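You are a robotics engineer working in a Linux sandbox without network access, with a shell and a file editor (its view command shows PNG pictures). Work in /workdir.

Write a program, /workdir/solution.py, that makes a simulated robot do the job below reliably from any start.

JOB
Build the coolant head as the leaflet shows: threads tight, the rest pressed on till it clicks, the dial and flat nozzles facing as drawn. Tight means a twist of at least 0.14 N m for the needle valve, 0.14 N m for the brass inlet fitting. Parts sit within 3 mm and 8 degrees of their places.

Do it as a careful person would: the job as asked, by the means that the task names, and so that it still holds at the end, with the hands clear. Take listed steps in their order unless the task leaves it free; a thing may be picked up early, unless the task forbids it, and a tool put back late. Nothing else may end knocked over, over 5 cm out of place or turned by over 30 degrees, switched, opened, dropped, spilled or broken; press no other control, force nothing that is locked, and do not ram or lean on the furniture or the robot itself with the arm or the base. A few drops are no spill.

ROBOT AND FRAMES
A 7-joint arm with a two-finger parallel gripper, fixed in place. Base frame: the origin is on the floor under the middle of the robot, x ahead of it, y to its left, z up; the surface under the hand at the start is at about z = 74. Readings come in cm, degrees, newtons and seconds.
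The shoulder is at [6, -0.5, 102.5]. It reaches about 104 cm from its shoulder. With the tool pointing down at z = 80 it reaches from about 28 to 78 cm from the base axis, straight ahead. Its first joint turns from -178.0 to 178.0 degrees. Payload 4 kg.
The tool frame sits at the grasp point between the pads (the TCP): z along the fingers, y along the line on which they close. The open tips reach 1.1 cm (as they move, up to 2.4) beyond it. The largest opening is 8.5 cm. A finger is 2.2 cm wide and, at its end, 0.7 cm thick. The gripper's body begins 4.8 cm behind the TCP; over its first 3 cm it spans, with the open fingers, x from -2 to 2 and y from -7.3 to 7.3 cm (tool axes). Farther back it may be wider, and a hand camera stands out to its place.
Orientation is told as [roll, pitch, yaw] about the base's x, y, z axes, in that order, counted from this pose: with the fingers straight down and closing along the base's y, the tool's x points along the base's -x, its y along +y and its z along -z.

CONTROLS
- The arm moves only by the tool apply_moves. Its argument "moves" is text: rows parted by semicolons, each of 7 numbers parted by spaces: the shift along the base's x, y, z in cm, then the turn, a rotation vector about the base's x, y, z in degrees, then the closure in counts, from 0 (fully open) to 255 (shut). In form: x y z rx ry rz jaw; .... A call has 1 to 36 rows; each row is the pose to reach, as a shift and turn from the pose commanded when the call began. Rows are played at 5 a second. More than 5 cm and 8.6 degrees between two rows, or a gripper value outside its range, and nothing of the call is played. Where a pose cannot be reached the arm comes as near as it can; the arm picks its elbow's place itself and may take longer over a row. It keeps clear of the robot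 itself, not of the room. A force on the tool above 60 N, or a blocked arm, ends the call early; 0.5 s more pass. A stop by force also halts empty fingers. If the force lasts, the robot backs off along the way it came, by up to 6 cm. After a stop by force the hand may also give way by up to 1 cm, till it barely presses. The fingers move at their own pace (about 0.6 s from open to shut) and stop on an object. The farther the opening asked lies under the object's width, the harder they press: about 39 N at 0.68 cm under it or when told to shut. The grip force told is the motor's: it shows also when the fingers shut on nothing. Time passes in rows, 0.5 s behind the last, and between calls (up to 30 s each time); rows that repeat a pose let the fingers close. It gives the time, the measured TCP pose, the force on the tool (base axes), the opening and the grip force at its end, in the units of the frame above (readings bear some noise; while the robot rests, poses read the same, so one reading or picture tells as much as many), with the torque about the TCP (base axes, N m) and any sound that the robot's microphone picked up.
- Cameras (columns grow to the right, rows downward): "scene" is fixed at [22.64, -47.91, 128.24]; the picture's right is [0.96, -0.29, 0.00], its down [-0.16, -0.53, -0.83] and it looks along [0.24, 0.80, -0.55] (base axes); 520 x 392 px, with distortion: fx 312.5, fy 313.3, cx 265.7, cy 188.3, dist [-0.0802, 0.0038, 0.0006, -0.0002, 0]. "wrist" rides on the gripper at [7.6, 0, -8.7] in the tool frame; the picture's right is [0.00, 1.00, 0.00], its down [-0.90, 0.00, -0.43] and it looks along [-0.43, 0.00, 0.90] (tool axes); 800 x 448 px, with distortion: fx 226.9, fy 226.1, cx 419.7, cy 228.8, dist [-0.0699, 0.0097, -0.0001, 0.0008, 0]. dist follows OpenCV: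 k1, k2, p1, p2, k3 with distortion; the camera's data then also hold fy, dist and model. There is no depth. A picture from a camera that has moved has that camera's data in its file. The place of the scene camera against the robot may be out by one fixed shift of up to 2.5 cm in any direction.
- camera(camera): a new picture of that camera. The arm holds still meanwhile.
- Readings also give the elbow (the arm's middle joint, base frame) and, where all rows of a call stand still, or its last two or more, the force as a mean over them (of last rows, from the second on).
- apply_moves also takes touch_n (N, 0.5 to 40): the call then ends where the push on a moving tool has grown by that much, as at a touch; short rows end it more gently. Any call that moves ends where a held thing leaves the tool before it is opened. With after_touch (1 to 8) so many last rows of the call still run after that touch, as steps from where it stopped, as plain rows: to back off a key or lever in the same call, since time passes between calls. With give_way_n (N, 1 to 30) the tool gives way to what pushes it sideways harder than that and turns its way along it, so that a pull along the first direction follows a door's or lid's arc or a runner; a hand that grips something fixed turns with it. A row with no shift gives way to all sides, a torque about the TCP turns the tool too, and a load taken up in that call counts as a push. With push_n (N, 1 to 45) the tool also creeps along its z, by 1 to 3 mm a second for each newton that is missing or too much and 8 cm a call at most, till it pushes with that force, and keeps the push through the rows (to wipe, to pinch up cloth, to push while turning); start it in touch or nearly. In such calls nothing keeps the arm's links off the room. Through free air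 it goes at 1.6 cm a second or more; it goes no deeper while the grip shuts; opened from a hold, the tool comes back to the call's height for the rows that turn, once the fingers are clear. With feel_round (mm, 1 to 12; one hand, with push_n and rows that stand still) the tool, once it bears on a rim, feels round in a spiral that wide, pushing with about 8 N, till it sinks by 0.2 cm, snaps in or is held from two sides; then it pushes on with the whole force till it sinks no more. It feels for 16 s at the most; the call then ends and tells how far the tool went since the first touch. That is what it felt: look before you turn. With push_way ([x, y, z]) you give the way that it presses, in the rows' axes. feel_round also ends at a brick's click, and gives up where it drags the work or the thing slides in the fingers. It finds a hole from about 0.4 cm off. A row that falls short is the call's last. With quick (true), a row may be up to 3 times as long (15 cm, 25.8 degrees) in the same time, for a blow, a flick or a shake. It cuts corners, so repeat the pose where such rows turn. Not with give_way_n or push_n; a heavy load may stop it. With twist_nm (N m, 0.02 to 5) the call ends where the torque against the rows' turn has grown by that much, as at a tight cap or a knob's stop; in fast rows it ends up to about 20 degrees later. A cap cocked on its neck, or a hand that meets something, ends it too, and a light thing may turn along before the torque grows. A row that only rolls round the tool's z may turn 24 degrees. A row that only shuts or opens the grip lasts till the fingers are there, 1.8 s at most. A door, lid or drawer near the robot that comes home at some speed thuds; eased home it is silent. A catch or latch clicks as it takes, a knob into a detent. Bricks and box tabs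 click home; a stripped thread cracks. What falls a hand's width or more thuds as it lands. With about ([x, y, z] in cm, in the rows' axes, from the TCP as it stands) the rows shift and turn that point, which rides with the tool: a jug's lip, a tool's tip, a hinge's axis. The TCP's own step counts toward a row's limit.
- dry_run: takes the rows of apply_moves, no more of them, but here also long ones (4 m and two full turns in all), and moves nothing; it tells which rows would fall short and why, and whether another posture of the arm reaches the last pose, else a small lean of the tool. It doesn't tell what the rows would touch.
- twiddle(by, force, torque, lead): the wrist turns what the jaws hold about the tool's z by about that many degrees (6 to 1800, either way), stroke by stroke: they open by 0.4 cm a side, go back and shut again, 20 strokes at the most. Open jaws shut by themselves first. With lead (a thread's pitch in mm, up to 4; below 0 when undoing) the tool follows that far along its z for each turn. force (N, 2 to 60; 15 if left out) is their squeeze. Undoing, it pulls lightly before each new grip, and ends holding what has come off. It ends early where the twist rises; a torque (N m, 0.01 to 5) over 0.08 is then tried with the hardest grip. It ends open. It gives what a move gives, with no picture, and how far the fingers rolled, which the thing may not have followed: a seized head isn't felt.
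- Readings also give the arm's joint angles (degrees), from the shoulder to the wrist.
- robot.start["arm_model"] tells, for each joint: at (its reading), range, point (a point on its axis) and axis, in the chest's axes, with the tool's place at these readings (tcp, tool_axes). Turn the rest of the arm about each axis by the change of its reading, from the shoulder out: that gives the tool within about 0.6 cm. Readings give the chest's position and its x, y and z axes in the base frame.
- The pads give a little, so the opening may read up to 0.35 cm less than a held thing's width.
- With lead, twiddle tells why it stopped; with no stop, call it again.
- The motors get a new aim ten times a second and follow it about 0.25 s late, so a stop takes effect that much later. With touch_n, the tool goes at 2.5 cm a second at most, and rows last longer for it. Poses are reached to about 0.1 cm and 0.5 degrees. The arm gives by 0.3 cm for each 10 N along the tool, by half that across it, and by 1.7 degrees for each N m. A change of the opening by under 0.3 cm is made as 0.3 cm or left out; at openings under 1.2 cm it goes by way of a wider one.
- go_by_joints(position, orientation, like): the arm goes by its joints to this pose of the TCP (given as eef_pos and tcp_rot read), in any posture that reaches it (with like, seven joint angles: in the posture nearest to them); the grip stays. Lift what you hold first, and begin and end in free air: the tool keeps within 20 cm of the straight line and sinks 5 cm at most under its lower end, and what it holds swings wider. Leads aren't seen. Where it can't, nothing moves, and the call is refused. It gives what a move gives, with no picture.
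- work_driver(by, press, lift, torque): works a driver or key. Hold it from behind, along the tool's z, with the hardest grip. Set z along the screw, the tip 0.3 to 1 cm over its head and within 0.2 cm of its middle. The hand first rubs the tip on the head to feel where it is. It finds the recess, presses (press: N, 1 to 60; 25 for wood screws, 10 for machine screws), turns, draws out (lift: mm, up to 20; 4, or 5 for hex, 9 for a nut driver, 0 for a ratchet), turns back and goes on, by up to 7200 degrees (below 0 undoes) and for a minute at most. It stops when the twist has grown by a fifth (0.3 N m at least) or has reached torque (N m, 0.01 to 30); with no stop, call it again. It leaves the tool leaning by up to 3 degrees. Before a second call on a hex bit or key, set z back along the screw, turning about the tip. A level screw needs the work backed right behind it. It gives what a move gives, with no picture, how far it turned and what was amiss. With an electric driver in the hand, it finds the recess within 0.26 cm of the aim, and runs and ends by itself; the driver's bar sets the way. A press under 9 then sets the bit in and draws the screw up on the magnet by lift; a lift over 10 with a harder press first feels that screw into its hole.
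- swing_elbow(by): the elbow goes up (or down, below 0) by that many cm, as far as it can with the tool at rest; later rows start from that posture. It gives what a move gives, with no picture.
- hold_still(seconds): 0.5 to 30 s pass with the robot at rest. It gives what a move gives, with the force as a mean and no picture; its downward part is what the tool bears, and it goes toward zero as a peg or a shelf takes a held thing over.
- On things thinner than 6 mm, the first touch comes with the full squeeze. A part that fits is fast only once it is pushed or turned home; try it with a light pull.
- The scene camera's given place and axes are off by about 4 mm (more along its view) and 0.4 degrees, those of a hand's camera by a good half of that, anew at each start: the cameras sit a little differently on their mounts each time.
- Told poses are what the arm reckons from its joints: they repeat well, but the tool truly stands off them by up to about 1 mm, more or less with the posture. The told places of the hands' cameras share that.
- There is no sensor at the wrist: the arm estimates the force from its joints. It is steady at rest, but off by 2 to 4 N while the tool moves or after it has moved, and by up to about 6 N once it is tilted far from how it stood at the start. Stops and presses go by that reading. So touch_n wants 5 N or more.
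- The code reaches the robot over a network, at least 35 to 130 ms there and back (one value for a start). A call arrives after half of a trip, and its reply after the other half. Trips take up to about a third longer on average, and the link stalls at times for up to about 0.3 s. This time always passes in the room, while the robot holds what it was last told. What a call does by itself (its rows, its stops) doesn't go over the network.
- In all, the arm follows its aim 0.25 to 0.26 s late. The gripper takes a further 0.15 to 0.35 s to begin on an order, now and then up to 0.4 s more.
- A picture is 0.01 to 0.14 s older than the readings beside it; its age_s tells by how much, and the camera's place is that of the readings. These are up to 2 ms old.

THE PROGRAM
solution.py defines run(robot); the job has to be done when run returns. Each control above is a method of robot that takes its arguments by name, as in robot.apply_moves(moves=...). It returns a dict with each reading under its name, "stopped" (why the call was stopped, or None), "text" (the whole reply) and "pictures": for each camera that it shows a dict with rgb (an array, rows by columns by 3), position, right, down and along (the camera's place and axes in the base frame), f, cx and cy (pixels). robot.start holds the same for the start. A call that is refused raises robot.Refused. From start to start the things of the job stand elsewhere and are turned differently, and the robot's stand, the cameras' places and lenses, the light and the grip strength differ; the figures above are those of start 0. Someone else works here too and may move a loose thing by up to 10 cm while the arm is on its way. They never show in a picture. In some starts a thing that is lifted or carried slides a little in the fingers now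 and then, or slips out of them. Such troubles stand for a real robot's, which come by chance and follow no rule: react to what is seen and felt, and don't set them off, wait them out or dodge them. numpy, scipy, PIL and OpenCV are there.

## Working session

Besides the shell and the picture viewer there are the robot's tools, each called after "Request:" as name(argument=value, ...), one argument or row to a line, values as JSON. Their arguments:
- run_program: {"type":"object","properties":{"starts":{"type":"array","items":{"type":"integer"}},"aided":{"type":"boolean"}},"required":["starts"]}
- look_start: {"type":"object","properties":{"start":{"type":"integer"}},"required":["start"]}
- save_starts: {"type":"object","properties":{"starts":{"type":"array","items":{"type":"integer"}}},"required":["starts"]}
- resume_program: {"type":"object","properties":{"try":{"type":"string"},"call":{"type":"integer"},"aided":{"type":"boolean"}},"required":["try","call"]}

Start 0 reads:
t: 0.0
eef_pos: [42.57, -17.24, 109.59]
tcp_rot: [0.1, 0.0, 0.0]
contact_force: [0.0, 0.0, 0.0]
wrist_torque: [0.0, 0.0, 0.0]
finger_gap: 8.51
grasp_force: 0.0
joint angles: [-0.3, 13.3, 33.0, 83.8, -7.3, 85.1, -146.8]
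elbow: [15.99, -0.7, 143.3]
chest position: [-0.0, -0.0, 102.49]
chest axes: [[1.0, -0.0002, 0.0], [0.0002, 1.0, 0.0], [0.0, 0.0, 1.0]]
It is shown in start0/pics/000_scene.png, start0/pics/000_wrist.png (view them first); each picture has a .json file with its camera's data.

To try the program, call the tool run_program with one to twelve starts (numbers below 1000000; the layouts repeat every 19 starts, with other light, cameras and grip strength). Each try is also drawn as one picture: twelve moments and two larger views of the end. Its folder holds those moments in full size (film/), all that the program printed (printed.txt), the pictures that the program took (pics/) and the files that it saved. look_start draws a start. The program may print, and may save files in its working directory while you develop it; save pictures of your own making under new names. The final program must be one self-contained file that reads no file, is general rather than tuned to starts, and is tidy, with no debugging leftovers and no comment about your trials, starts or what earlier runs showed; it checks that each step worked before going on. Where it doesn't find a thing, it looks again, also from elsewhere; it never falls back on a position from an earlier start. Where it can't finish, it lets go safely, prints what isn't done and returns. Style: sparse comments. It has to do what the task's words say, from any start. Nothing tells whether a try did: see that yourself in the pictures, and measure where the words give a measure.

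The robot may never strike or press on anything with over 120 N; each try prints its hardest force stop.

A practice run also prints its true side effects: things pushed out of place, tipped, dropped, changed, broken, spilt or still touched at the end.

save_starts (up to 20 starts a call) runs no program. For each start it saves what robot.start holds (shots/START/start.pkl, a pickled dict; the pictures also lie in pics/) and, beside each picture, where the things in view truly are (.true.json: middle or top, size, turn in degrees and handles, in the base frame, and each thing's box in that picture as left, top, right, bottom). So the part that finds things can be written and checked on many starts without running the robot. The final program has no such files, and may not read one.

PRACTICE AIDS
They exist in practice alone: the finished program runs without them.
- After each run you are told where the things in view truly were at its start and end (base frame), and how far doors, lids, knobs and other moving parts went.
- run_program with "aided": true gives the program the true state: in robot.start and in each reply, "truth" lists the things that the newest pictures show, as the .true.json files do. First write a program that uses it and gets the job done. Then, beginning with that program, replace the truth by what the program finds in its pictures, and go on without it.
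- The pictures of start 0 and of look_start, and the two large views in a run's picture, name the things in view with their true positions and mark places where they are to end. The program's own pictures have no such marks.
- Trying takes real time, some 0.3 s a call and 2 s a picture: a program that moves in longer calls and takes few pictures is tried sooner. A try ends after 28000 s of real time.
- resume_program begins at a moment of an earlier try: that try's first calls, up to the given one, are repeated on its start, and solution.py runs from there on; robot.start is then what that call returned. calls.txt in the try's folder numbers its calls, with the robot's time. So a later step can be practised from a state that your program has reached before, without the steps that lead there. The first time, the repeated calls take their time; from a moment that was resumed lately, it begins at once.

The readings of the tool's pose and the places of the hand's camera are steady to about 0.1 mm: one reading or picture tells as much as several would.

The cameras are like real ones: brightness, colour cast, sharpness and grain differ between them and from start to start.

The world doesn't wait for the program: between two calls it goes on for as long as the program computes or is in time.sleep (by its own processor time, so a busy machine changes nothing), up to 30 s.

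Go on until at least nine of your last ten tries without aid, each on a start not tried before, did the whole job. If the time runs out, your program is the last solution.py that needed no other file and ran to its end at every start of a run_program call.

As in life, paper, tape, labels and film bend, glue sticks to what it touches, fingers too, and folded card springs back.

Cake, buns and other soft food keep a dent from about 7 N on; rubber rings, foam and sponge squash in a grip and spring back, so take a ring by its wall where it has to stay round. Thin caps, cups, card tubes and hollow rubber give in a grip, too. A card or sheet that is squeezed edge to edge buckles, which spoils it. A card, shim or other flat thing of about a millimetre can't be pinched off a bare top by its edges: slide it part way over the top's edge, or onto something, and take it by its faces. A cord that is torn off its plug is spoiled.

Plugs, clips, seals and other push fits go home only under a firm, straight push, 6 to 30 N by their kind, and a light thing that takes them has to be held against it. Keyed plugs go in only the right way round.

```bash
cd /workdir; ls -laR . | head -50; cat start0/pics/*.json; nproc; free -g; python3 -c "import numpy, scipy, cv2, PIL; print(numpy.__version__, scipy.__version__, cv2.__version__, PIL.__version__)"; python3 --version
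```

```text
.:
total 16
drwxr-xr-x  4 agent agent 4096 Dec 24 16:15 .
drwxr-xr-x 22 root  root  4096 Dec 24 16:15 ..
drwxr-xr-x  2 agent agent 4096 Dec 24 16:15 pics
drwxr-xr-x  3 agent agent 4096 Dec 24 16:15 start0

./pics:
total 8
drwxr-xr-x 2 agent agent 4096 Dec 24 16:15 .
drwxr-xr-x 4 agent agent 4096 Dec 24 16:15 ..

./start0:
total 12
drwxr-xr-x 3 agent agent 4096 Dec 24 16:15 .
drwxr-xr-x 4 agent agent 4096 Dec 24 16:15 ..
drwxr-xr-x 2 agent agent 4096 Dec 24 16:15 pics

./start0/pics:
total 772
drwxr-xr-x 2 agent agent   4096 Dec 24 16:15 .
drwxr-xr-x 3 agent agent   4096 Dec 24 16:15 ..
-rw-r--r-- 1 agent agent    275 Jan  1  1970 000_scene.json
-rw-r--r-- 1 agent agent 304023 Jan  1  1970 000_scene.png
-rw-r--r-- 1 agent agent    270 Jan  1  1970 000_wrist.json
-rw-r--r-- 1 agent agent 463621 Jan  1  1970 000_wrist.png
{"position": [22.64, -47.91, 128.24], "right": [0.956, -0.2933, 0.0], "down": [-0.1624, -0.5293, -0.8327], "along": [0.2443, 0.7961, -0.5537], "f": 312.5, "cx": 265.7, "cy": 188.3, "fy": 313.3, "dist": [-0.0802, 0.0038, 0.0006, -0.0002, 0], "model": "radial", "age_s": 0.069}{"position": [35.05, -17.17, 118.34], "right": [-0.0004, 1.0, 0.0009], "down": [0.9029, 0.0, 0.4299], "along": [0.4299, 0.0009, -0.9029], "f": 226.9, "cx": 419.7, "cy": 228.8, "fy": 226.1, "dist": [-0.0699, 0.0097, -0.0001, 0.0008, 0], "model": "radial", "age_s": 0.047}2
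               total        used        free      shared  buff/cache   available
Mem:               3           0           3           0           0           3
Swap:              0           0           0
2.3.5 1.16.1 4.12.0 12.3.0
Python 3.13.15
```

View /workdir/start0/pics/000_scene.png

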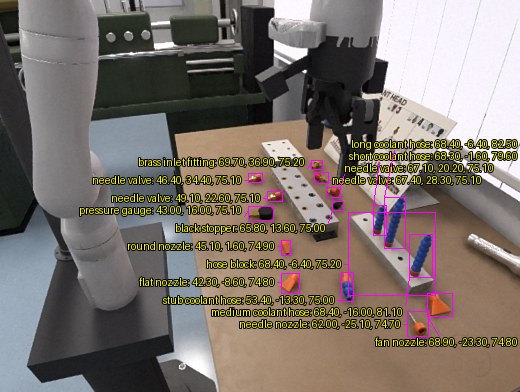

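View /workdir/start0/pics/000_wrist.png

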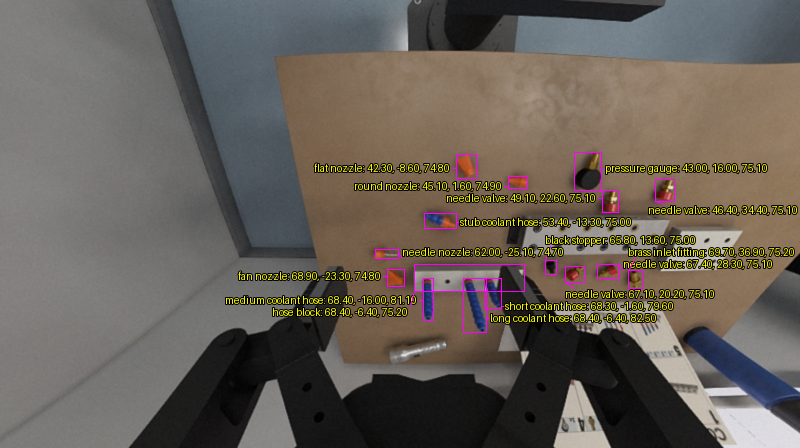

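Request:
save_starts(
  starts=[0,1,2,3,4,5,6,7,8,9,10,11,12,13,14,15,16,17,18],
)

```text
shots/0: start.pkl, pics/000_scene.true.json, pics/000_wrist.true.json
shots/1: start.pkl, pics/000_scene.true.json, pics/000_wrist.true.json
shots/2: start.pkl, pics/000_scene.true.json, pics/000_wrist.true.json
shots/3: start.pkl, pics/000_scene.true.json, pics/000_wrist.true.json
shots/4: start.pkl, pics/000_scene.true.json, pics/000_wrist.true.json
shots/5: start.pkl, pics/000_scene.true.json, pics/000_wrist.true.json
shots/6: start.pkl, pics/000_scene.true.json, pics/000_wrist.true.json
shots/7: start.pkl, pics/000_scene.true.json, pics/000_wrist.true.json
shots/8: start.pkl, pics/000_scene.true.json, pics/000_wrist.true.json
shots/9: start.pkl, pics/000_scene.true.json, pics/000_wrist.true.json
shots/10: start.pkl, pics/000_scene.true.json, pics/000_wrist.true.json
shots/11: start.pkl, pics/000_scene.true.json, pics/000_wrist.true.json
shots/12: start.pkl, pics/000_scene.true.json, pics/000_wrist.true.json
shots/13: start.pkl, pics/000_scene.true.json, pics/000_wrist.true.json
shots/14: start.pkl, pics/000_scene.true.json, pics/000_wrist.true.json
shots/15: start.pkl, pics/000_scene.true.json, pics/000_wrist.true.json
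shots/16: start.pkl, pics/000_scene.true.json, pics/000_wrist.true.json
shots/17: start.pkl, pics/000_scene.true.json, pics/000_wrist.true.json
shots/18: start.pkl, pics/000_scene.true.json, pics/000_wrist.true.json
```

Request:
look_start(
  start=1,
)

```text
t: 0.0
eef_pos: [38.52, 16.83, 100.56]
tcp_rot: [-0.2, 0.0, 0.1]
contact_force: [0.0, 0.0, 0.0]
wrist_torque: [0.0, 0.0, 0.0]
finger_gap: 8.51
grasp_force: 0.0
joint angles: [-1.6, 13.7, -35.7, 101.5, 8.7, 67.6, 143.4]
elbow: [15.59, -0.91, 143.4]
chest position: [-0.01, 0.02, 102.47]
chest axes: [[1.0, -0.0002, 0.0], [0.0002, 1.0, 0.0], [0.0, 0.0, 1.0]]
pictures: runs/002_start1/pics/000_scene.png, runs/002_start1/pics/000_wrist.png
```

```bash
cd /workdir; ls -R shots/0 runs; cat shots/0/pics/000_scene.true.json; echo; cat shots/0/pics/000_wrist.true.json; python3 -c "
import pickle
s=pickle.load(open('shots/0/start.pkl','rb'))
for k,v in s.items():
    if k!='pictures': print(k,':',v)
    else:
        for c,p in v.items():
            print(c,{a:(b if a!='rgb' else b.shape) for a,b in p.items()})
"
```

```text
runs:
002_start1

runs/002_start1:
pics

runs/002_start1/pics:
000_scene.json
000_scene.png
000_wrist.json
000_wrist.png

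shots/0:
pics
start.pkl

shots/0/pics:
000_scene.json
000_scene.png
000_scene.true.json
000_wrist.json
000_wrist.png
000_wrist.true.json
{"time_s": 0.0, "things": [{"name": "needle valve", "centre": [46.4, 34.4, 75.1], "size": [2.6, 2.6, 4.2], "yaw": -153.0, "tilt": 76, "foot_top_z": [73.1, 77.1], "box": [248, 173, 262, 182]}, {"name": "needle valve", "centre": [49.1, 22.6, 75.1], "size": [2.6, 2.6, 4.2], "yaw": -143.0, "tilt": 76, "foot_top_z": [73.1, 77.1], "box": [267, 191, 282, 201]}, {"name": "needle valve", "centre": [67.4, 28.3, 75.1], "size": [2.6, 2.6, 4.2], "yaw": -86.0, "tilt": 76, "foot_top_z": [73.1, 77.1], "box": [314, 172, 328, 183]}, {"name": "needle valve", "centre": [67.1, 20.2, 75.1], "size": [2.6, 2.6, 4.2], "yaw": 118.0, "tilt": 74, "foot_top_z": [73.3, 76.9], "box": [326, 187, 340, 197]}, {"name": "brass inlet fitting", "centre": [69.7, 36.9, 75.2], "size": [2.4, 2.8, 5.2], "yaw": -151.0, "tilt": 90, "foot_top_z": [74.0, 76.4], "box": [311, 160, 322, 169]}, {"name": "black stopper", "centre": [65.8, 13.6, 75.0], "size": [2.0, 2.0, 3.1], "yaw": 24.0, "tilt": 90, "foot_top_z": [74.0, 76.0], "box": [332, 201, 343, 210]}, {"name": "pressure gauge", "centre": [43.0, 16.0, 75.1], "size": [4.2, 2.2, 7.1], "yaw": 87.0, "tilt": 90, "foot_top_z": [74.0, 76.2], "box": [248, 206, 273, 220]}, {"name": "stub coolant hose", "centre": [53.4, -13.3, 75.0], "size": [2.1, 2.1, 6.8], "yaw": -111.0, "tilt": 91, "foot_top_z": [73.9, 76.2], "box": [341, 272, 353, 301]}, {"name": "short coolant hose", "centre": [68.3, -1.6, 79.6], "size": [2.1, 2.1, 9.7], "yaw": -90.0, "tilt": 0, "foot_top_z": [74.8, 84.5], "box": [373, 205, 386, 235]}, {"name": "medium coolant hose", "centre": [68.4, -16.0, 81.1], "size": [2.1, 2.1, 12.6], "yaw": -90.0, "tilt": 0, "foot_top_z": [74.8, 87.4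], "box": [409, 234, 432, 277]}, {"name": "long coolant hose", "centre": [68.4, -6.4, 82.5], "size": [2.1, 2.1, 15.5], "yaw": -90.0, "tilt": 0, "foot_top_z": [74.8, 90.3], "box": [384, 197, 405, 248]}, {"name": "needle nozzle", "centre": [62.0, -25.1, 74.7], "size": [2.1, 2.1, 5.2], "yaw": 77.0, "tilt": 102, "foot_top_z": [73.2, 76.3], "box": [407, 311, 428, 336]}, {"name": "round nozzle", "centre": [45.1, 1.6, 74.9], "size": [2.1, 2.1, 3.3], "yaw": -97.0, "tilt": 106, "foot_top_z": [73.4, 76.3], "box": [281, 240, 290, 255]}, {"name": "flat nozzle", "centre": [42.3, -8.6, 74.8], "size": [2.5, 2.1, 3.8], "yaw": -61.0, "tilt": 106, "foot_top_z": [73.3, 76.3], "box": [281, 273, 299, 293]}, {"name": "fan nozzle", "centre": [68.9, -23.3, 74.8], "size": [4.8, 2.1, 3.8], "yaw": -7.0, "tilt": 106, "foot_top_z": [73.3, 76.3], "box": [427, 293, 452, 316]}, {"name": "hose block", "centre": [68.4, -6.4, 75.2], "size": [25.0, 6.0, 2.4], "yaw": -90.0, "tilt": 0, "foot_top_z": [74.0, 76.4], "box": [348, 212, 435, 295]}]}
{"time_s": 0.0, "things": [{"name": "needle valve", "centre": [46.4, 34.4, 75.1], "size": [2.6, 2.6, 4.2], "yaw": -153.0, "tilt": 76, "foot_top_z": [73.1, 77.1], "box": [655, 179, 674, 201]}, {"name": "needle valve", "centre": [49.1, 22.6, 75.1], "size": [2.6, 2.6, 4.2], "yaw": -143.0, "tilt": 76, "foot_top_z": [73.1, 77.1], "box": [602, 190, 618, 212]}, {"name": "needle valve", "centre": [67.4, 28.3, 75.1], "size": [2.6, 2.6, 4.2], "yaw": -86.0, "tilt": 76, "foot_top_z": [73.1, 77.1], "box": [597, 264, 619, 278]}, {"name": "needle valve", "centre": [67.1, 20.2, 75.1], "size": [2.6, 2.6, 4.2], "yaw": 118.0, "tilt": 74, "foot_top_z": [73.3, 76.9], "box": [565, 266, 584, 282]}, {"name": "brass inlet fitting", "centre": [69.7, 36.9, 75.2], "size": [2.4, 2.8, 5.2], "yaw":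 -151.0, "tilt": 90, "foot_top_z": [74.0, 76.4], "box": [628, 270, 642, 288]}, {"name": "black stopper", "centre": [65.8, 13.6, 75.0], "size": [2.0, 2.0, 3.1], "yaw": 24.0, "tilt": 90, "foot_top_z": [74.0, 76.0], "box": [545, 260, 556, 274]}, {"name": "pressure gauge", "centre": [43.0, 16.0, 75.1], "size": [4.2, 2.2, 7.1], "yaw": 87.0, "tilt": 90, "foot_top_z": [74.0, 76.2], "box": [574, 152, 601, 190]}, {"name": "stub coolant hose", "centre": [53.4, -13.3, 75.0], "size": [2.1, 2.1, 6.8], "yaw": -111.0, "tilt": 91, "foot_top_z": [73.9, 76.2], "box": [424, 213, 456, 228]}, {"name": "short coolant hose", "centre": [68.3, -1.6, 79.6], "size": [2.1, 2.1, 9.7], "yaw": -90.0, "tilt": 0, "foot_top_z": [74.8, 84.5], "box": [484, 278, 501, 308]}, {"name": "medium coolant hose", "centre": [68.4, -16.0, 81.1], "size": [2.1, 2.1, 12.6], "yaw": -90.0, "tilt": 0, "foot_top_z": [74.8, 87.4], "box": [423, 278, 433, 320]}, {"name": "long coolant hose", "centre": [68.4, -6.4, 82.5], "size": [2.1, 2.1, 15.5], "yaw": -90.0, "tilt": 0, "foot_top_z": [74.8, 90.3], "box": [463, 278, 486, 332]}, {"name": "needle nozzle", "centre": [62.0, -25.1, 74.7], "size": [2.1, 2.1, 5.2], "yaw": 77.0, "tilt": 102, "foot_top_z": [73.2, 76.3], "box": [375, 249, 398, 258]}, {"name": "round nozzle", "centre": [45.1, 1.6, 74.9], "size": [2.1, 2.1, 3.3], "yaw": -97.0, "tilt": 106, "foot_top_z": [73.4, 76.3], "box": [508, 176, 527, 188]}, {"name": "flat nozzle", "centre": [42.3, -8.6, 74.8], "size": [2.5, 2.1, 3.8], "yaw": -61.0, "tilt": 106, "foot_top_z": [73.3, 76.3], "box": [456, 154, 476, 178]}, {"name": "fan nozzle", "centre": [68.9, -23.3, 74.8], "size": [4.8, 2.1, 3.8], "yaw": -7.0, "tilt": 106, "foot_top_z": [73.3, 76.3], "box": [387, 269, 404, 286]}, {"name": "hose block", "centre": [68.4, -6.4, 75.2], "size":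 [25.0, 6.0, 2.4], "yaw": -90.0, "tilt": 0, "foot_top_z": [74.0, 76.4], "box": [414, 264, 524, 291]}]}stopped : None
text : t: 0.0
eef_pos: [42.57, -17.24, 109.59]
tcp_rot: [0.1, 0.0, 0.0]
contact_force: [0.0, 0.0, 0.0]
wrist_torque: [0.0, 0.0, 0.0]
finger_gap: 8.51
grasp_force: 0.0
joint angles: [-0.3, 13.3, 33.0, 83.8, -7.3, 85.1, -146.8]
elbow: [15.99, -0.7, 143.3]
chest position: [-0.0, -0.0, 102.49]
chest axes: [[1.0, -0.0002, 0.0], [0.0002, 1.0, 0.0], [0.0, 0.0, 1.0]]
t : 0.0
eef_pos : [42.57, -17.24, 109.59]
tcp_rot : [0.1, 0.0, 0.0]
contact_force : [0.0, 0.0, 0.0]
wrist_torque : [0.0, 0.0, 0.0]
finger_gap : 8.51
grasp_force : 0.0
joint angles : [-0.3, 13.3, 33.0, 83.8, -7.3, 85.1, -146.8]
elbow : [15.99, -0.7, 143.3]
chest position : [-0.0, -0.0, 102.49]
chest axes : [[1.0, -0.0002, 0.0], [0.0002, 1.0, 0.0], [0.0, 0.0, 1.0]]
scene {'position': array([ 22.64, -47.91, 128.24]), 'right': array([ 0.956 , -0.2933,  0.    ]), 'down': array([-0.1624, -0.5293, -0.8327]), 'along': array([ 0.2443,  0.7961, -0.5537]), 'f': 312.5, 'cx': 265.7, 'cy': 188.3, 'fy': 313.3, 'dist': array([-0.0802,  0.0038,  0.0006, -0.0002,  0.    ]), 'model': 'radial', 'age_s': 0.069, 'rgb': (392, 520, 3)}
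wrist {'position': array([ 35.05, -17.17, 118.34]), 'right': array([-4.e-04,  1.e+00,  9.e-04]), 'down': array([0.9029, 0.    , 0.4299]), 'along': array([ 4.299e-01,  9.000e-04, -9.029e-01]), 'f': 226.9, 'cx': 419.7, 'cy': 228.8, 'fy': 226.1, 'dist': array([-0.0699,  0.0097, -0.0001,  0.0008,  0.    ]), 'model': 'radial', 'age_s': 0.047, 'rgb': (448, 800, 3)}
arm_model : {'at': [-0.34, 13.3, 32.95, 83.78, -7.28, 85.11, -146.8], 'range': [[-175.0, 175.0], [-126.0, 126.0], [-175.0, 175.0], [2.0, 145.0], [-175.0, 175.0], [-117.0, 117.0], [-175.0, 175.0]], 'point': [[6.0, 0.0, -12.84], [6.0, -0.54, 0.0], [10.83, -1.2, 20.47], [16.01, -0.7, 40.87], [33.73, -11.54, 38.99], [42.57, -17.3, 38.07], [42.57, -17.26, 21.33]], 'axis': [[0.0, 0.0, 1.0], [0.0059, 1.0, 0.0], [-0.23, 0.0013, -0.9732], [0.5343, 0.836, -0.1251], [-0.8336, 0.5456, 0.0864], [0.5478, 0.8366, 0.0011], [0.0004, -0.0015, 1.0]], 'slides': [False, False, False, False, False, False, False], 'tcp': [42.56, -17.24, 7.12], 'tool_axes': [[-1.0, 0.0002, 0.0004], [0.0002, 1.0, 0.0015], [-0.0004, 0.0015, -1.0]]}
```

View /workdir/runs/002_start1/pics/000_scene.png

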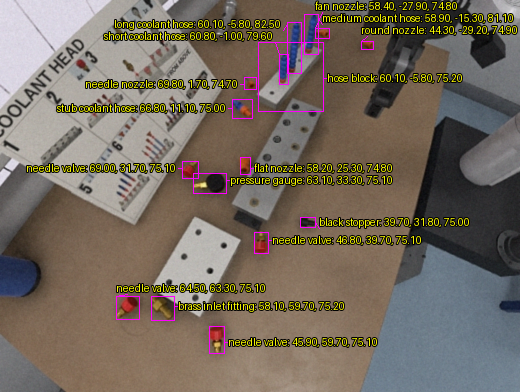

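View /workdir/runs/002_start1/pics/000_wrist.png

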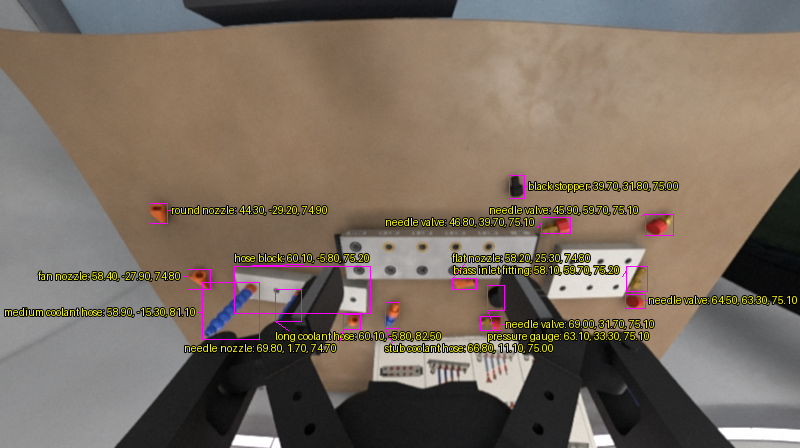

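```bash
cd /workdir; mkdir -p tmp; cat > tmp/mont.py <<'E'
import pickle,numpy as np,cv2
S=[pickle.load(open(f'shots/{i}/start.pkl','rb')) for i in range(19)]
def mont(ims,c):
    h,w=max(i.shape[0] for i in ims),max(i.shape[1] for i in ims)
    r=(len(ims)+c-1)//c
    o=np.zeros((r*h,c*w,3),np.uint8)
    for k,i in enumerate(ims):
        o[k//c*h:k//c*h+i.shape[0],k%c*w:k%c*w+i.shape[1]]=i
    return o
def lab(im,t):
    im=np.ascontiguousarray(im[...,::-1]).copy(); cv2.putText(im,t,(5,20),0,0.7,(0,255,255),2); return im
for a in range(0,19,9):
    cv2.imwrite(f'tmp/scene{a}.png',mont([lab(S[i]['pictures']['scene']['rgb'],str(i)) for i in range(a,min(19,a+9))],3))
for a in range(0,19,6):
    cv2.imwrite(f'tmp/wrist{a}.png',mont([lab(S[i]['pictures']['wrist']['rgb'],str(i)) for i in range(a,min(19,a+6))],2))
for i,s in enumerate(S):
    p=s['pictures']['scene'];w=s['pictures']['wrist']
    print(i,s['eef_pos'],s['tcp_rot'],s['chest position'],p['position'],p['f'],p['rgb'].shape,w['f'],w['cx'],w['cy'],w['rgb'].shape,w['dist'], s['joint angles'])
E
python3 tmp/mont.py
```

```text
0 [42.57, -17.24, 109.59] [0.1, 0.0, 0.0] [-0.0, -0.0, 102.49] [ 22.64 -47.91 128.24] 312.5 (392, 520, 3) 226.9 419.7 228.8 (448, 800, 3) [-0.0699  0.0097 -0.0001  0.0008  0.    ] [-0.3, 13.3, 33.0, 83.8, -7.3, 85.1, -146.8]
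1 [38.52, 16.83, 100.56] [-0.2, 0.0, 0.1] [-0.01, 0.02, 102.47] [ 40.45  49.08 127.28] 251.1 (392, 520, 3) 226.9 419.7 228.8 (448, 800, 3) [-0.0699  0.0097 -0.0001  0.0008  0.    ] [-1.6, 13.7, -35.7, 101.5, 8.7, 67.6, 143.4]
2 [37.23, 26.93, 107.67] [-0.1, 0.1, 0.0] [0.01, 0.0, 102.48] [ 40.8  -63.35 143.82] 274.3 (392, 520, 3) 226.9 419.7 228.8 (448, 800, 3) [-0.0699  0.0097 -0.0001  0.0008  0.    ] [32.6, 14.5, -10.6, 84.2, 2.7, 81.6, 136.7]
3 [42.77, 16.89, 106.5] [0.0, 0.1, -0.1] [0.01, 0.0, 102.47] [ 41.58 -48.63 128.12] 266.1 (392, 520, 3) 226.9 419.7 228.8 (448, 800, 3) [-0.0699  0.0097 -0.0001  0.0008  0.    ] [-0.2, 16.1, -33.0, 86.9, 8.8, 79.7, 146.6]
4 [54.23, 3.26, 101.13] [0.0, 0.0, 0.0] [0.01, 0.0, 102.49] [ 22.04 -48.57 143.5 ] 314.2 (392, 520, 3) 226.9 419.7 228.8 (448, 800, 3) [-0.0699  0.0097 -0.0001  0.0008  0.    ] [-26.2, 34.7, -53.0, 78.8, 27.5, 79.8, 153.5]
5 [43.59, -14.66, 106.65] [-0.1, -0.1, 0.1] [0.01, -0.03, 102.49] [  6.72  49.29 145.22] 303.5 (392, 520, 3) 226.9 419.7 228.8 (448, 800, 3) [-0.0699  0.0097 -0.0001  0.0008  0.    ] [-3.3, 13.1, 23.3, 88.6, -5.2, 79.3, -152.9]
6 [33.77, 36.24, 102.1] [0.1, 0.0, 0.0] [-0.01, -0.01, 102.48] [  5.34 -63.01 144.02] 302.8 (392, 520, 3) 226.9 419.7 228.8 (448, 800, 3) [-0.0699  0.0097 -0.0001  0.0008  0.    ] [50.6, 21.5, -2.6, 84.4, 1.0, 74.0, 126.7]
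7 [32.03, 33.02, 98.88] [0.0, 0.0, 0.0] [0.01, 0.02, 102.48] [ 40.02  49.02 143.27] 251.6 (392, 520, 3) 226.9 419.7 228.8 (448, 800, 3) [-0.0699  0.0097 -0.0001  0.0008  0.    ] [50.5, 18.4, -1.4, 95.3, 0.5, 66.3, 127.9]
8 [36.69, 27.65, 104.19] [-0.1, 0.1, 0.1] [0.01, 0.02, 102.49] [ 40.62  63.41 143.7 ] 302.6 (392, 520, 3) 226.9 419.7 228.8 (448, 800, 3) [-0.0699  0.0097 -0.0001  0.0008  0.    ] [35.6, 15.5, -8.2, 89.3, 2.2, 75.5, 136.1]
9 [42.79, -8.95, 109.56] [0.0, -0.1, 0.0] [-0.0, -0.02, 102.47] [ 40.81 -49.06 127.39] 235.3 (392, 520, 3) 226.9 419.7 228.8 (448, 800, 3) [-0.0699  0.0097 -0.0001  0.0008  0.    ] [15.2, 9.5, 35.4, 88.4, -5.5, 83.8, -159.7]
10 [43.22, 16.77, 101.22] [0.0, 0.0, 0.0] [-0.01, 0.0, 102.47] [ 41.06  48.97 127.54] 258.2 (392, 520, 3) 226.9 419.7 228.8 (448, 800, 3) [-0.0699  0.0097 -0.0001  0.0008  0.    ] [-7.4, 21.0, -43.6, 93.4, 15.1, 71.6, 140.9]
11 [44.06, 10.1, 106.32] [0.1, 0.0, -0.1] [0.01, 0.02, 102.5] [ 40.65  48.62 127.57] 244.4 (392, 520, 3) 226.9 419.7 228.8 (448, 800, 3) [-0.0699  0.0097 -0.0001  0.0008  0.    ] [-30.6, 23.1, -65.7, 88.6, 21.2, 82.0, 143.5]
12 [33.35, 31.61, 106.9] [-0.1, 0.0, 0.1] [-0.0, 0.01, 102.48] [ 23.52 -48.56 128.11] 265.5 (392, 520, 3) 226.9 419.7 228.8 (448, 800, 3) [-0.0699  0.0097 -0.0001  0.0008  0.    ] [48.7, 15.0, -0.5, 84.7, 0.2, 80.4, 131.0]
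13 [48.26, 25.01, 99.92] [0.0, 0.0, 0.0] [0.0, 0.01, 102.48] [  6.53 -63.25 145.85] 302.1 (392, 520, 3) 226.9 419.7 228.8 (448, 800, 3) [-0.0699  0.0097 -0.0001  0.0008  0.    ] [16.9, 28.8, -22.1, 79.4, 10.8, 73.9, 140.5]
14 [49.84, -21.54, 103.76] [0.0, -0.1, 0.0] [-0.02, 0.0, 102.51] [  5.59 -63.82 143.43] 256.6 (392, 520, 3) 226.9 419.7 228.8 (448, 800, 3) [-0.0699  0.0097 -0.0001  0.0008  0.    ] [-3.2, 27.7, 38.3, 76.5, -17.0, 81.5, -139.3]
15 [53.6, 9.01, 101.15] [0.0, 0.0, 0.0] [0.01, -0.0, 102.49] [  7.17  63.93 128.69] 257.8 (392, 520, 3) 226.9 419.7 228.8 (448, 800, 3) [-0.0699  0.0097 -0.0001  0.0008  0.    ] [-20.2, 35.7, -55.4, 78.6, 29.1, 80.6, 145.4]
16 [17.39, -39.5, 109.73] [0.0, 0.0, 0.0] [0.0, -0.01, 102.49] [ 39.95  63.04 143.96] 260.8 (392, 520, 3) 226.9 419.7 228.8 (448, 800, 3) [-0.0699  0.0097 -0.0001  0.0008  0.    ] [-74.1, 13.4, 0.0, 81.5, 0.0, 85.0, -105.8]
17 [37.08, 29.26, 107.14] [0.0, 0.0, -0.1] [-0.01, 0.0, 102.46] [ 23.65  64.13 127.86] 272.8 (392, 520, 3) 226.9 419.7 228.8 (448, 800, 3) [-0.0699  0.0097 -0.0001  0.0008  0.    ] [37.3, 16.4, -8.0, 82.6, 2.3, 81.2, 134.6]
18 [45.98, -0.47, 103.5] [0.0, 0.1, 0.0] [0.0, 0.01, 102.47] [ 22.53 -62.8  128.37] 291.8 (392, 520, 3) 226.9 419.7 228.8 (448, 800, 3) [-0.0699  0.0097 -0.0001  0.0008  0.    ] [-45.1, 25.9, -65.6, 91.5, 23.9, 78.3, 156.6]
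```

View /workdir/tmp/scene0.png

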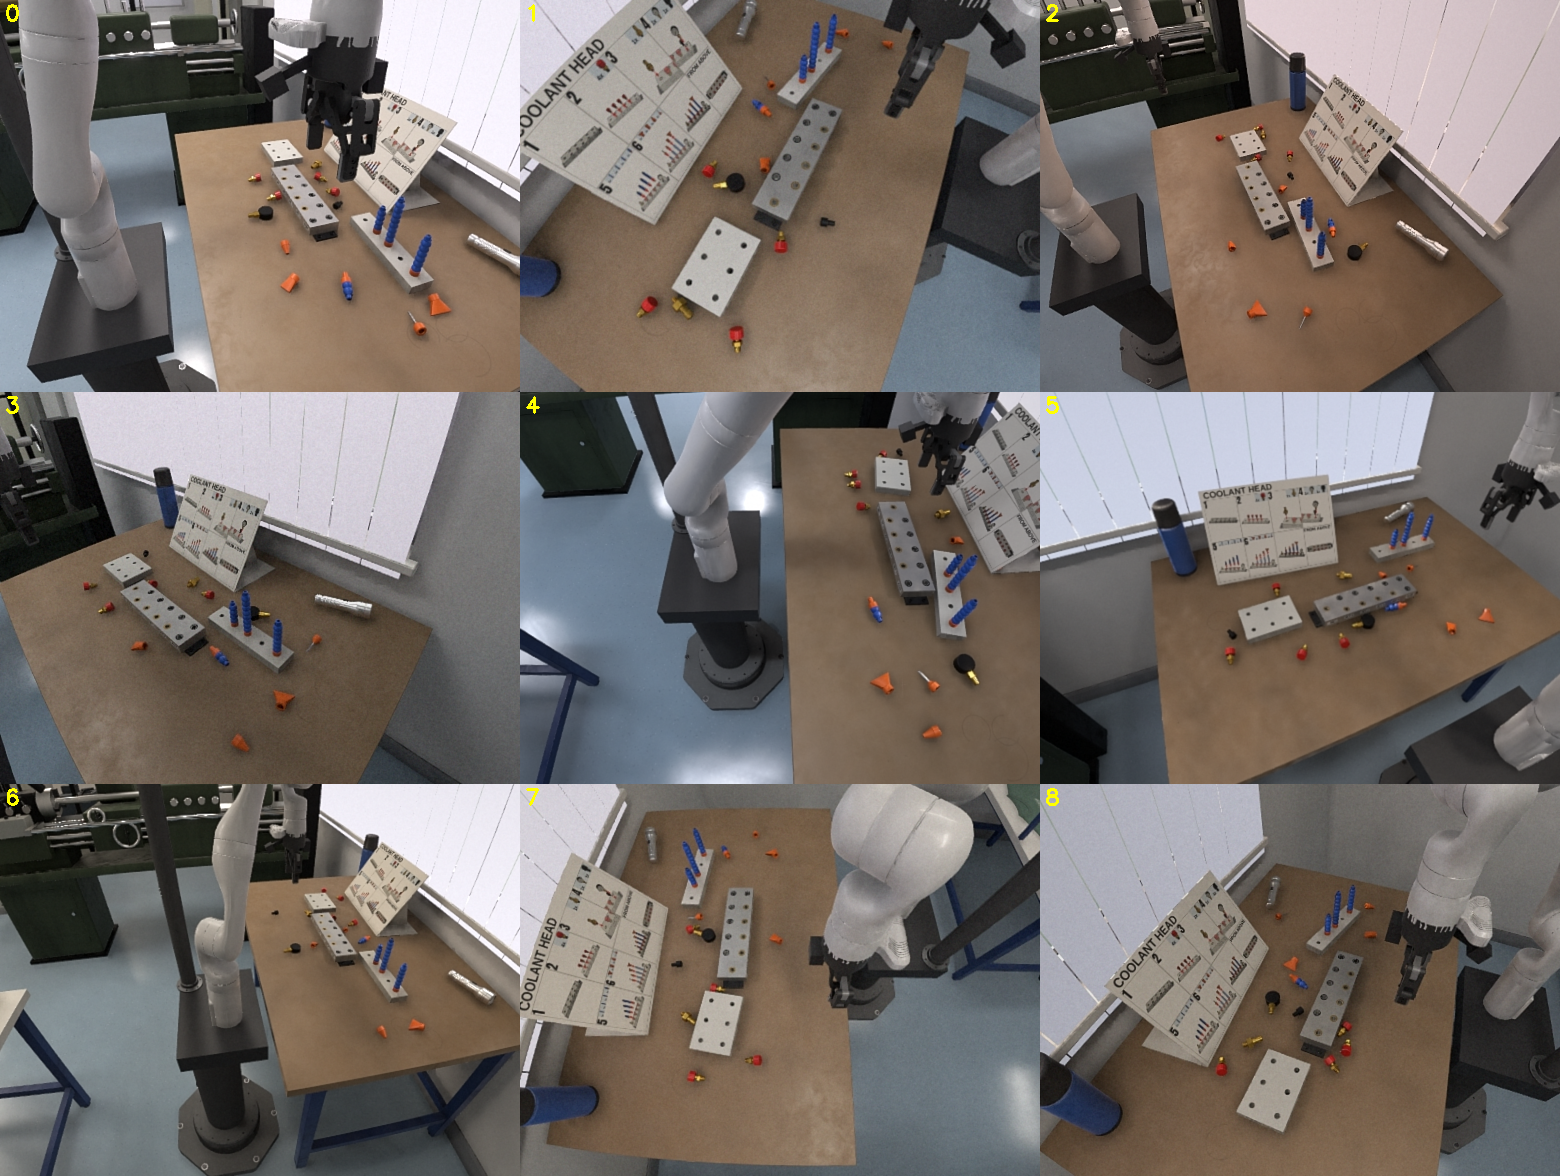

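View /workdir/tmp/scene9.png

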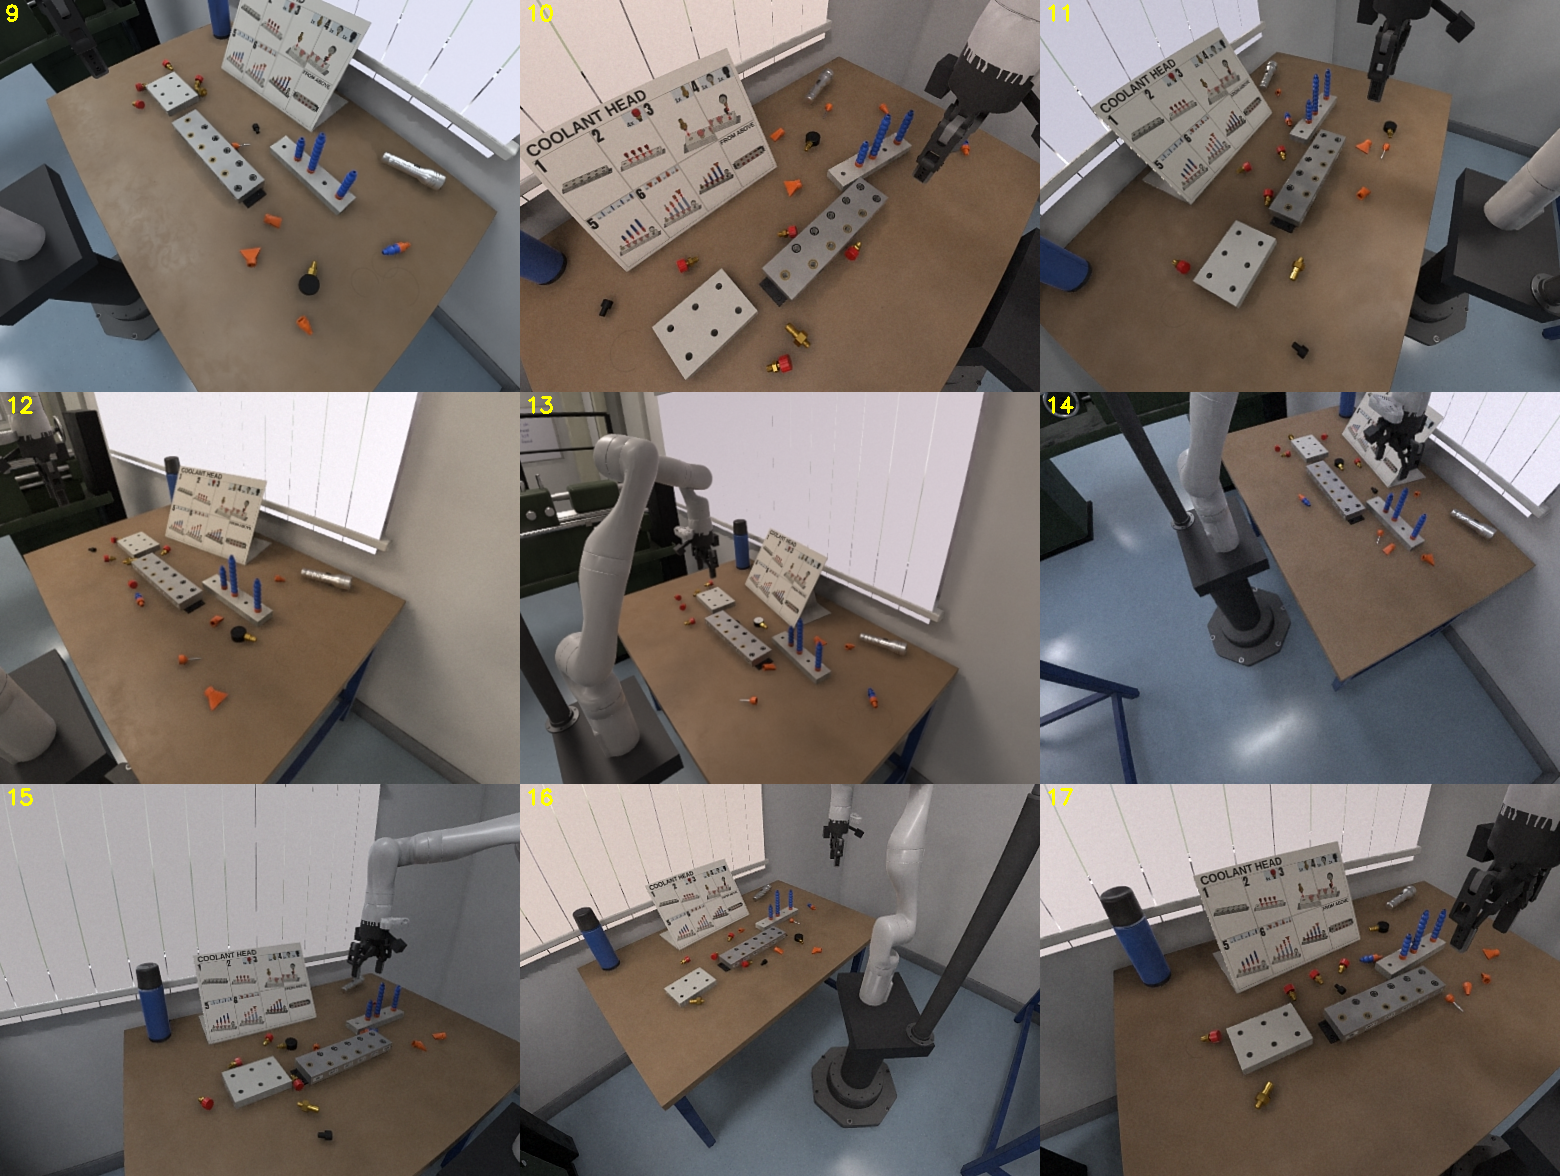

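```bash
cd /workdir; cat > tmp/tt.py <<'E'
import json
for i in range(19):
    T={}
    for c in ('scene','wrist'):
        for t in json.load(open(f'shots/{i}/pics/000_{c}.true.json'))['things']:
            T[(t['name'],tuple(t['centre']))]=t
    print(i,len(T),' | '.join(f"{''.join(w[:3] for w in k[0].split()[:2])} {t['centre'][0]:.0f},{t['centre'][1]:.0f},{t['centre'][2]} y{t['yaw']:.0f} t{t['tilt']}" for k,t in sorted(T.items())))
    for t in T.values():
        ex=set(t)-{'name','centre','size','yaw','tilt','foot_top_z','box'}
        if ex: print(ex)
E
python3 tmp/tt.py
```

```text
0 16 blasto 66,14,75.0 y24 t90 | brainl 70,37,75.2 y-151 t90 | fannoz 69,-23,74.8 y-7 t106 | flanoz 42,-9,74.8 y-61 t106 | hosblo 68,-6,75.2 y-90 t0 | loncoo 68,-6,82.5 y-90 t0 | medcoo 68,-16,81.1 y-90 t0 | neenoz 62,-25,74.7 y77 t102 | neeval 46,34,75.1 y-153 t76 | neeval 49,23,75.1 y-143 t76 | neeval 67,20,75.1 y118 t74 | neeval 67,28,75.1 y-86 t76 | pregau 43,16,75.1 y87 t90 | rounoz 45,2,74.9 y-97 t106 | shocoo 68,-2,79.6 y-90 t0 | stucoo 53,-13,75.0 y-111 t91
1 16 blasto 40,32,75.0 y-163 t90 | brainl 58,60,75.2 y166 t90 | fannoz 58,-28,74.8 y47 t106 | flanoz 58,25,74.8 y29 t106 | hosblo 60,-6,75.2 y-97 t0 | loncoo 60,-6,82.5 y-97 t0 | medcoo 59,-15,81.1 y-97 t0 | neenoz 70,2,74.7 y-39 t102 | neeval 46,60,75.1 y160 t76 | neeval 47,40,75.1 y-103 t76 | neeval 64,63,75.1 y110 t76 | neeval 69,32,75.1 y-84 t74 | pregau 63,33,75.1 y-53 t90 | rounoz 44,-29,74.9 y-25 t106 | shocoo 61,-1,79.6 y-97 t0 | stucoo 67,11,75.0 y-20 t91
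2 16 blasto 70,4,75.0 y-89 t90 | brainl 69,34,75.2 y71 t90 | fannoz 42,-36,74.8 y103 t106 | flanoz 64,0,74.8 y139 t106 | loncoo 65,-20,82.5 y-97 t0 | medcoo 64,-30,81.1 y-97 t0 | neenoz 52,-43,74.7 y-142 t102 | neeval 52,40,75.1 y71 t76 | neeval 61,19,75.3 y103 t90 | neeval 69,40,75.1 y135 t76 | neeval 74,15,75.1 y-78 t76 | pregau 75,-32,75.1 y-79 t90 | rounoz 42,-15,74.9 y91 t106 | shocoo 65,-16,79.6 y-97 t0 | stucoo 72,-22,75.0 y70 t91 | valblo 61,30,75.2 y-90 t0
3 15 blasto 76,44,75.0 y-125 t90 | brainl 77,15,75.2 y12 t90 | fannoz 64,-32,74.8 y115 t106 | flanoz 52,4,74.8 y-151 t106 | loncoo 72,-15,82.5 y-90 t0 | medcoo 72,-25,81.1 y-90 t0 | neenoz 81,-29,74.7 y177 t102 | neeval 52,24,75.1 y121 t76 | neeval 53,40,75.1 y24 t76 | neeval 67,25,75.1 y58 t76 | neeval 76,6,75.1 y63 t76 | pregau 80,-11,75.1 y-148 t90 | rounoz 52,-32,74.9 y-83 t106 | shocoo 72,-10,79.6 y-90 t0 | stucoo 63,-14,75.0 y-96 t91
4 16 blasto 67,49,75.0 y-84 t90 | brainl 72,18,75.2 y18 t90 | fannoz 44,-32,74.8 y-156 t106 | flanoz 74,7,74.8 y103 t106 | hosblo 65,-10,75.2 y-102 t0 | loncoo 65,-10,82.5 y-102 t0 | medcoo 63,-20,81.1 y-102 t0 | neenoz 54,-32,74.7 y119 t102 | neeval 47,37,75.1 y133 t76 | neeval 47,31,75.1 y166 t74 | neeval 49,21,75.1 y11 t74 | neeval 59,46,75.1 y-171 t76 | pregau 64,-30,75.1 y-162 t90 | rounoz 52,-43,74.9 y-166 t106 | shocoo 66,-6,79.6 y-102 t0 | stucoo 45,-14,75.0 y-77 t91
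5 16 blasto 60,51,75.0 y20 t90 | brainl 69,11,75.2 y-119 t90 | fannoz 37,-22,74.8 y-130 t106 | flanoz 38,-8,74.8 y50 t106 | hosblo 74,-16,75.2 y-91 t0 | loncoo 74,-16,82.5 y-91 t0 | medcoo 74,-26,81.1 y-91 t0 | neenoz 64,-14,74.7 y-79 t102 | neeval 46,23,75.1 y-50 t76 | neeval 47,35,75.1 y-79 t76 | neeval 53,53,75.1 y128 t76 | neeval 71,34,75.1 y129 t76 | pregau 49,15,75.1 y0 t90 | rounoz 64,-1,74.9 y-5 t106 | shocoo 74,-12,79.6 y-91 t0 | stucoo 51,3,75.0 y83 t91
6 16 blasto 33,59,75.0 y-168 t90 | brainl 48,55,75.2 y106 t90 | fannoz 61,-15,74.8 y-136 t106 | flanoz 43,31,74.8 y146 t106 | loncoo 61,9,82.5 y-89 t0 | medcoo 61,-1,81.1 y-89 t0 | neenoz 59,41,74.7 y89 t102 | neeval 57,50,75.1 y63 t76 | neeval 63,78,75.1 y111 t76 | neeval 64,44,75.1 y151 t76 | neeval 68,68,75.1 y70 t76 | pregau 34,29,75.1 y104 t90 | rounoz 50,-15,74.9 y-78 t106 | shocoo 61,14,79.6 y-89 t0 | stucoo 64,30,75.0 y-154 t91 | valblo 56,64,75.2 y-90 t0
7 16 blasto 74,21,75.0 y10 t90 | brainl 68,37,75.2 y147 t90 | fannoz 46,-24,74.8 y33 t106 | flanoz 44,12,74.8 y52 t106 | loncoo 72,-12,82.5 y-94 t0 | medcoo 72,-22,81.1 y-94 t0 | neenoz 72,4,74.7 y1 t102 | neeval 49,48,75.1 y41 t76 | neeval 61,29,75.1 y172 t74 | neeval 64,52,75.1 y131 t76 | neeval 71,8,75.1 y-142 t74 | pregau 67,11,75.1 y-105 t90 | rounoz 54,-35,74.9 y-85 t106 | shocoo 73,-8,79.6 y-94 t0 | stucoo 64,-25,75.0 y-64 t91 | valblo 60,38,75.2 y-98 t0
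8 16 blasto 59,23,75.0 y62 t90 | brainl 66,36,75.2 y-133 t90 | fannoz 68,7,74.8 y165 t106 | flanoz 48,-15,74.8 y95 t106 | loncoo 60,-13,82.5 y-105 t0 | medcoo 58,-22,81.1 y-105 t0 | neenoz 80,-13,74.7 y-114 t102 | neeval 44,28,75.1 y-125 t76 | neeval 46,34,75.1 y-173 t76 | neeval 46,24,75.1 y108 t76 | neeval 70,44,75.1 y-18 t76 | pregau 67,23,75.1 y20 t90 | rounoz 52,-30,74.9 y-157 t106 | shocoo 61,-8,79.6 y-105 t0 | stucoo 63,13,75.0 y159 t91 | valblo 56,44,75.2 y-90 t0
9 15 blasto 71,-10,75.0 y-112 t90 | brainl 67,14,75.2 y97 t100 | fannoz 47,-38,74.8 y147 t106 | flanoz 56,-34,74.8 y35 t106 | loncoo 72,-31,82.5 y-90 t0 | medcoo 72,-40,81.1 y-90 t0 | neenoz 64,-12,74.7 y33 t101 | neeval 48,23,75.1 y155 t76 | neeval 54,30,75.1 y44 t76 | neeval 66,34,75.1 y-122 t76 | neeval 69,19,75.1 y-107 t76 | pregau 54,-49,75.1 y-61 t90 | rounoz 46,-55,74.9 y-93 t106 | shocoo 72,-26,79.6 y-90 t0 | stucoo 73,-58,75.0 y154 t91
10 16 blasto 72,68,75.0 y127 t90 | brainl 42,44,75.2 y4 t90 | fannoz 66,21,74.8 y153 t106 | flanoz 82,12,74.8 y173 t106 | hosblo 58,1,75.2 y-101 t0 | loncoo 58,1,82.5 y-101 t0 | medcoo 56,-9,81.1 y-101 t0 | neenoz 79,-6,74.7 y111 t102 | neeval 42,50,75.1 y101 t76 | neeval 46,24,75.1 y-124 t76 | neeval 58,31,75.1 y90 t76 | neeval 68,51,75.1 y-140 t76 | pregau 73,7,75.1 y19 t90 | rounoz 67,-20,74.9 y169 t106 | shocoo 58,6,79.6 y-101 t0 | stucoo 41,-24,75.0 y-60 t91
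11 16 blasto 41,48,75.0 y-10 t90 | brainl 48,35,75.2 y93 t90 | fannoz 46,-7,74.8 y160 t106 | flanoz 42,10,74.8 y-16 t106 | hosblo 66,-13,75.2 y-90 t0 | loncoo 66,-13,82.5 y-90 t0 | medcoo 66,-23,81.1 y-90 t0 | neenoz 40,-8,74.7 y89 t102 | neeval 63,22,75.1 y155 t76 | neeval 68,7,75.1 y136 t74 | neeval 72,46,75.1 y40 t76 | neeval 75,16,75.1 y87 t76 | pregau 41,-18,75.1 y14 t90 | rounoz 85,-21,74.9 y-73 t106 | shocoo 66,-8,79.6 y-90 t0 | stucoo 74,-8,75.0 y-52 t91
12 15 blasto 41,66,75.0 y121 t90 | brainl 48,45,75.2 y-27 t90 | fannoz 38,-19,74.8 y5 t106 | flanoz 52,-2,74.8 y112 t106 | loncoo 62,1,82.5 y-90 t0 | medcoo 62,-8,81.1 y-90 t0 | neenoz 40,-7,74.7 y-32 t102 | neeval 43,32,75.1 y128 t76 | neeval 44,53,75.1 y24 t76 | neeval 52,66,75.1 y42 t76 | neeval 61,42,75.1 y159 t76 | pregau 54,-11,75.1 y-159 t90 | rounoz 78,-2,74.9 y-48 t106 | shocoo 62,6,79.6 y-90 t0 | stucoo 41,22,75.0 y78 t91
13 16 blasto 57,22,75.0 y-178 t90 | brainl 56,54,75.2 y-147 t90 | fannoz 73,-7,74.8 y-7 t106 | flanoz 52,-5,74.8 y71 t106 | loncoo 62,-7,82.5 y-96 t0 | medcoo 61,-17,81.1 y-96 t0 | neenoz 38,-11,74.7 y128 t102 | neeval 43,35,75.1 y118 t76 | neeval 46,48,75.1 y93 t76 | neeval 47,57,75.1 y135 t76 | neeval 64,59,75.1 y122 t76 | pregau 64,16,75.1 y2 t90 | rounoz 79,-16,74.9 y-17 t106 | shocoo 63,-3,79.6 y-96 t0 | stucoo 66,-35,75.0 y50 t91 | valblo 59,43,75.2 y-92 t0
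14 16 blasto 66,-2,75.0 y93 t90 | brainl 52,46,75.2 y-95 t90 | fannoz 63,-37,74.8 y58 t106 | flanoz 54,-28,74.8 y-81 t106 | hosblo 62,-19,75.2 y-86 t0 | loncoo 62,-19,82.5 y-86 t0 | medcoo 63,-29,81.1 y-86 t0 | neenoz 54,-23,74.7 y-137 t102 | neeval 43,42,75.1 y119 t76 | neeval 44,35,75.1 y146 t74 | neeval 68,40,75.1 y70 t76 | neeval 70,15,75.1 y-54 t76 | pregau 62,18,75.1 y165 t90 | rounoz 81,-11,74.9 y22 t106 | shocoo 62,-15,79.6 y-86 t0 | stucoo 39,5,75.0 y-81 t91
15 16 blasto 34,37,75.0 y60 t90 | brainl 41,36,75.2 y-138 t90 | fannoz 44,-11,74.8 y-32 t106 | flanoz 44,-22,74.8 y142 t106 | hosblo 62,-10,75.2 y-90 t0 | loncoo 62,-10,82.5 y-90 t0 | medcoo 62,-20,81.1 y-90 t0 | neenoz 60,19,74.7 y-42 t102 | neeval 50,34,75.3 y-96 t90 | neeval 54,58,75.1 y64 t76 | neeval 64,46,75.1 y124 t76 | neeval 69,33,75.1 y85 t76 | pregau 64,28,75.1 y-4 t90 | rounoz 72,-20,74.9 y-46 t106 | shocoo 62,-5,79.6 y-90 t0 | stucoo 57,-1,75.0 y-102 t91
16 16 blasto 46,-19,75.0 y55 t90 | brainl 69,2,75.2 y4 t90 | fannoz 23,-27,74.8 y71 t106 | flanoz 40,-27,74.8 y-116 t106 | hosblo 40,-54,75.2 y-135 t0 | loncoo 40,-54,82.5 y-135 t0 | medcoo 34,-61,81.1 y-135 t0 | neenoz 32,-51,74.7 y162 t102 | neeval 53,-18,75.1 y-179 t76 | neeval 62,-37,75.1 y115 t76 | neeval 67,-24,75.1 y-137 t76 | neeval 80,-21,75.1 y-12 t76 | pregau 30,-35,75.1 y17 t90 | rounoz 58,-44,74.9 y-125 t106 | shocoo 44,-51,79.6 y-135 t0 | stucoo 22,-66,75.0 y-61 t91
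17 16 blasto 61,33,75.0 y11 t90 | brainl 44,60,75.2 y-53 t90 | fannoz 51,-17,74.8 y147 t106 | flanoz 45,-6,74.8 y33 t106 | loncoo 62,6,82.5 y-83 t0 | medcoo 63,-3,81.1 y-83 t0 | neenoz 43,10,74.7 y-171 t102 | neeval 62,66,75.1 y108 t76 | neeval 65,45,75.1 y141 t76 | neeval 67,36,75.1 y-169 t74 | neeval 67,28,75.1 y86 t76 | pregau 78,6,75.1 y-8 t90 | rounoz 45,3,74.9 y139 t106 | shocoo 61,11,79.6 y-83 t0 | stucoo 66,18,75.0 y-17 t91 | valblo 56,54,75.2 y-90 t0
18 16 blasto 60,37,75.0 y-151 t90 | brainl 66,32,75.2 y25 t90 | fannoz 45,8,74.8 y10 t106 | flanoz 67,14,74.8 y-46 t106 | hosblo 61,-4,75.2 y-88 t0 | loncoo 61,-4,82.5 y-88 t0 | medcoo 61,-14,81.1 y-88 t0 | neenoz 50,-4,74.7 y-59 t102 | neeval 45,50,75.1 y22 t76 | neeval 46,67,75.1 y162 t76 | neeval 60,21,75.1 y-51 t76 | neeval 62,41,75.1 y-142 t76 | pregau 68,27,75.1 y0 t90 | rounoz 70,-14,74.9 y-119 t106 | shocoo 61,1,79.6 y-88 t0 | stucoo 48,-19,75.0 y153 t91
```

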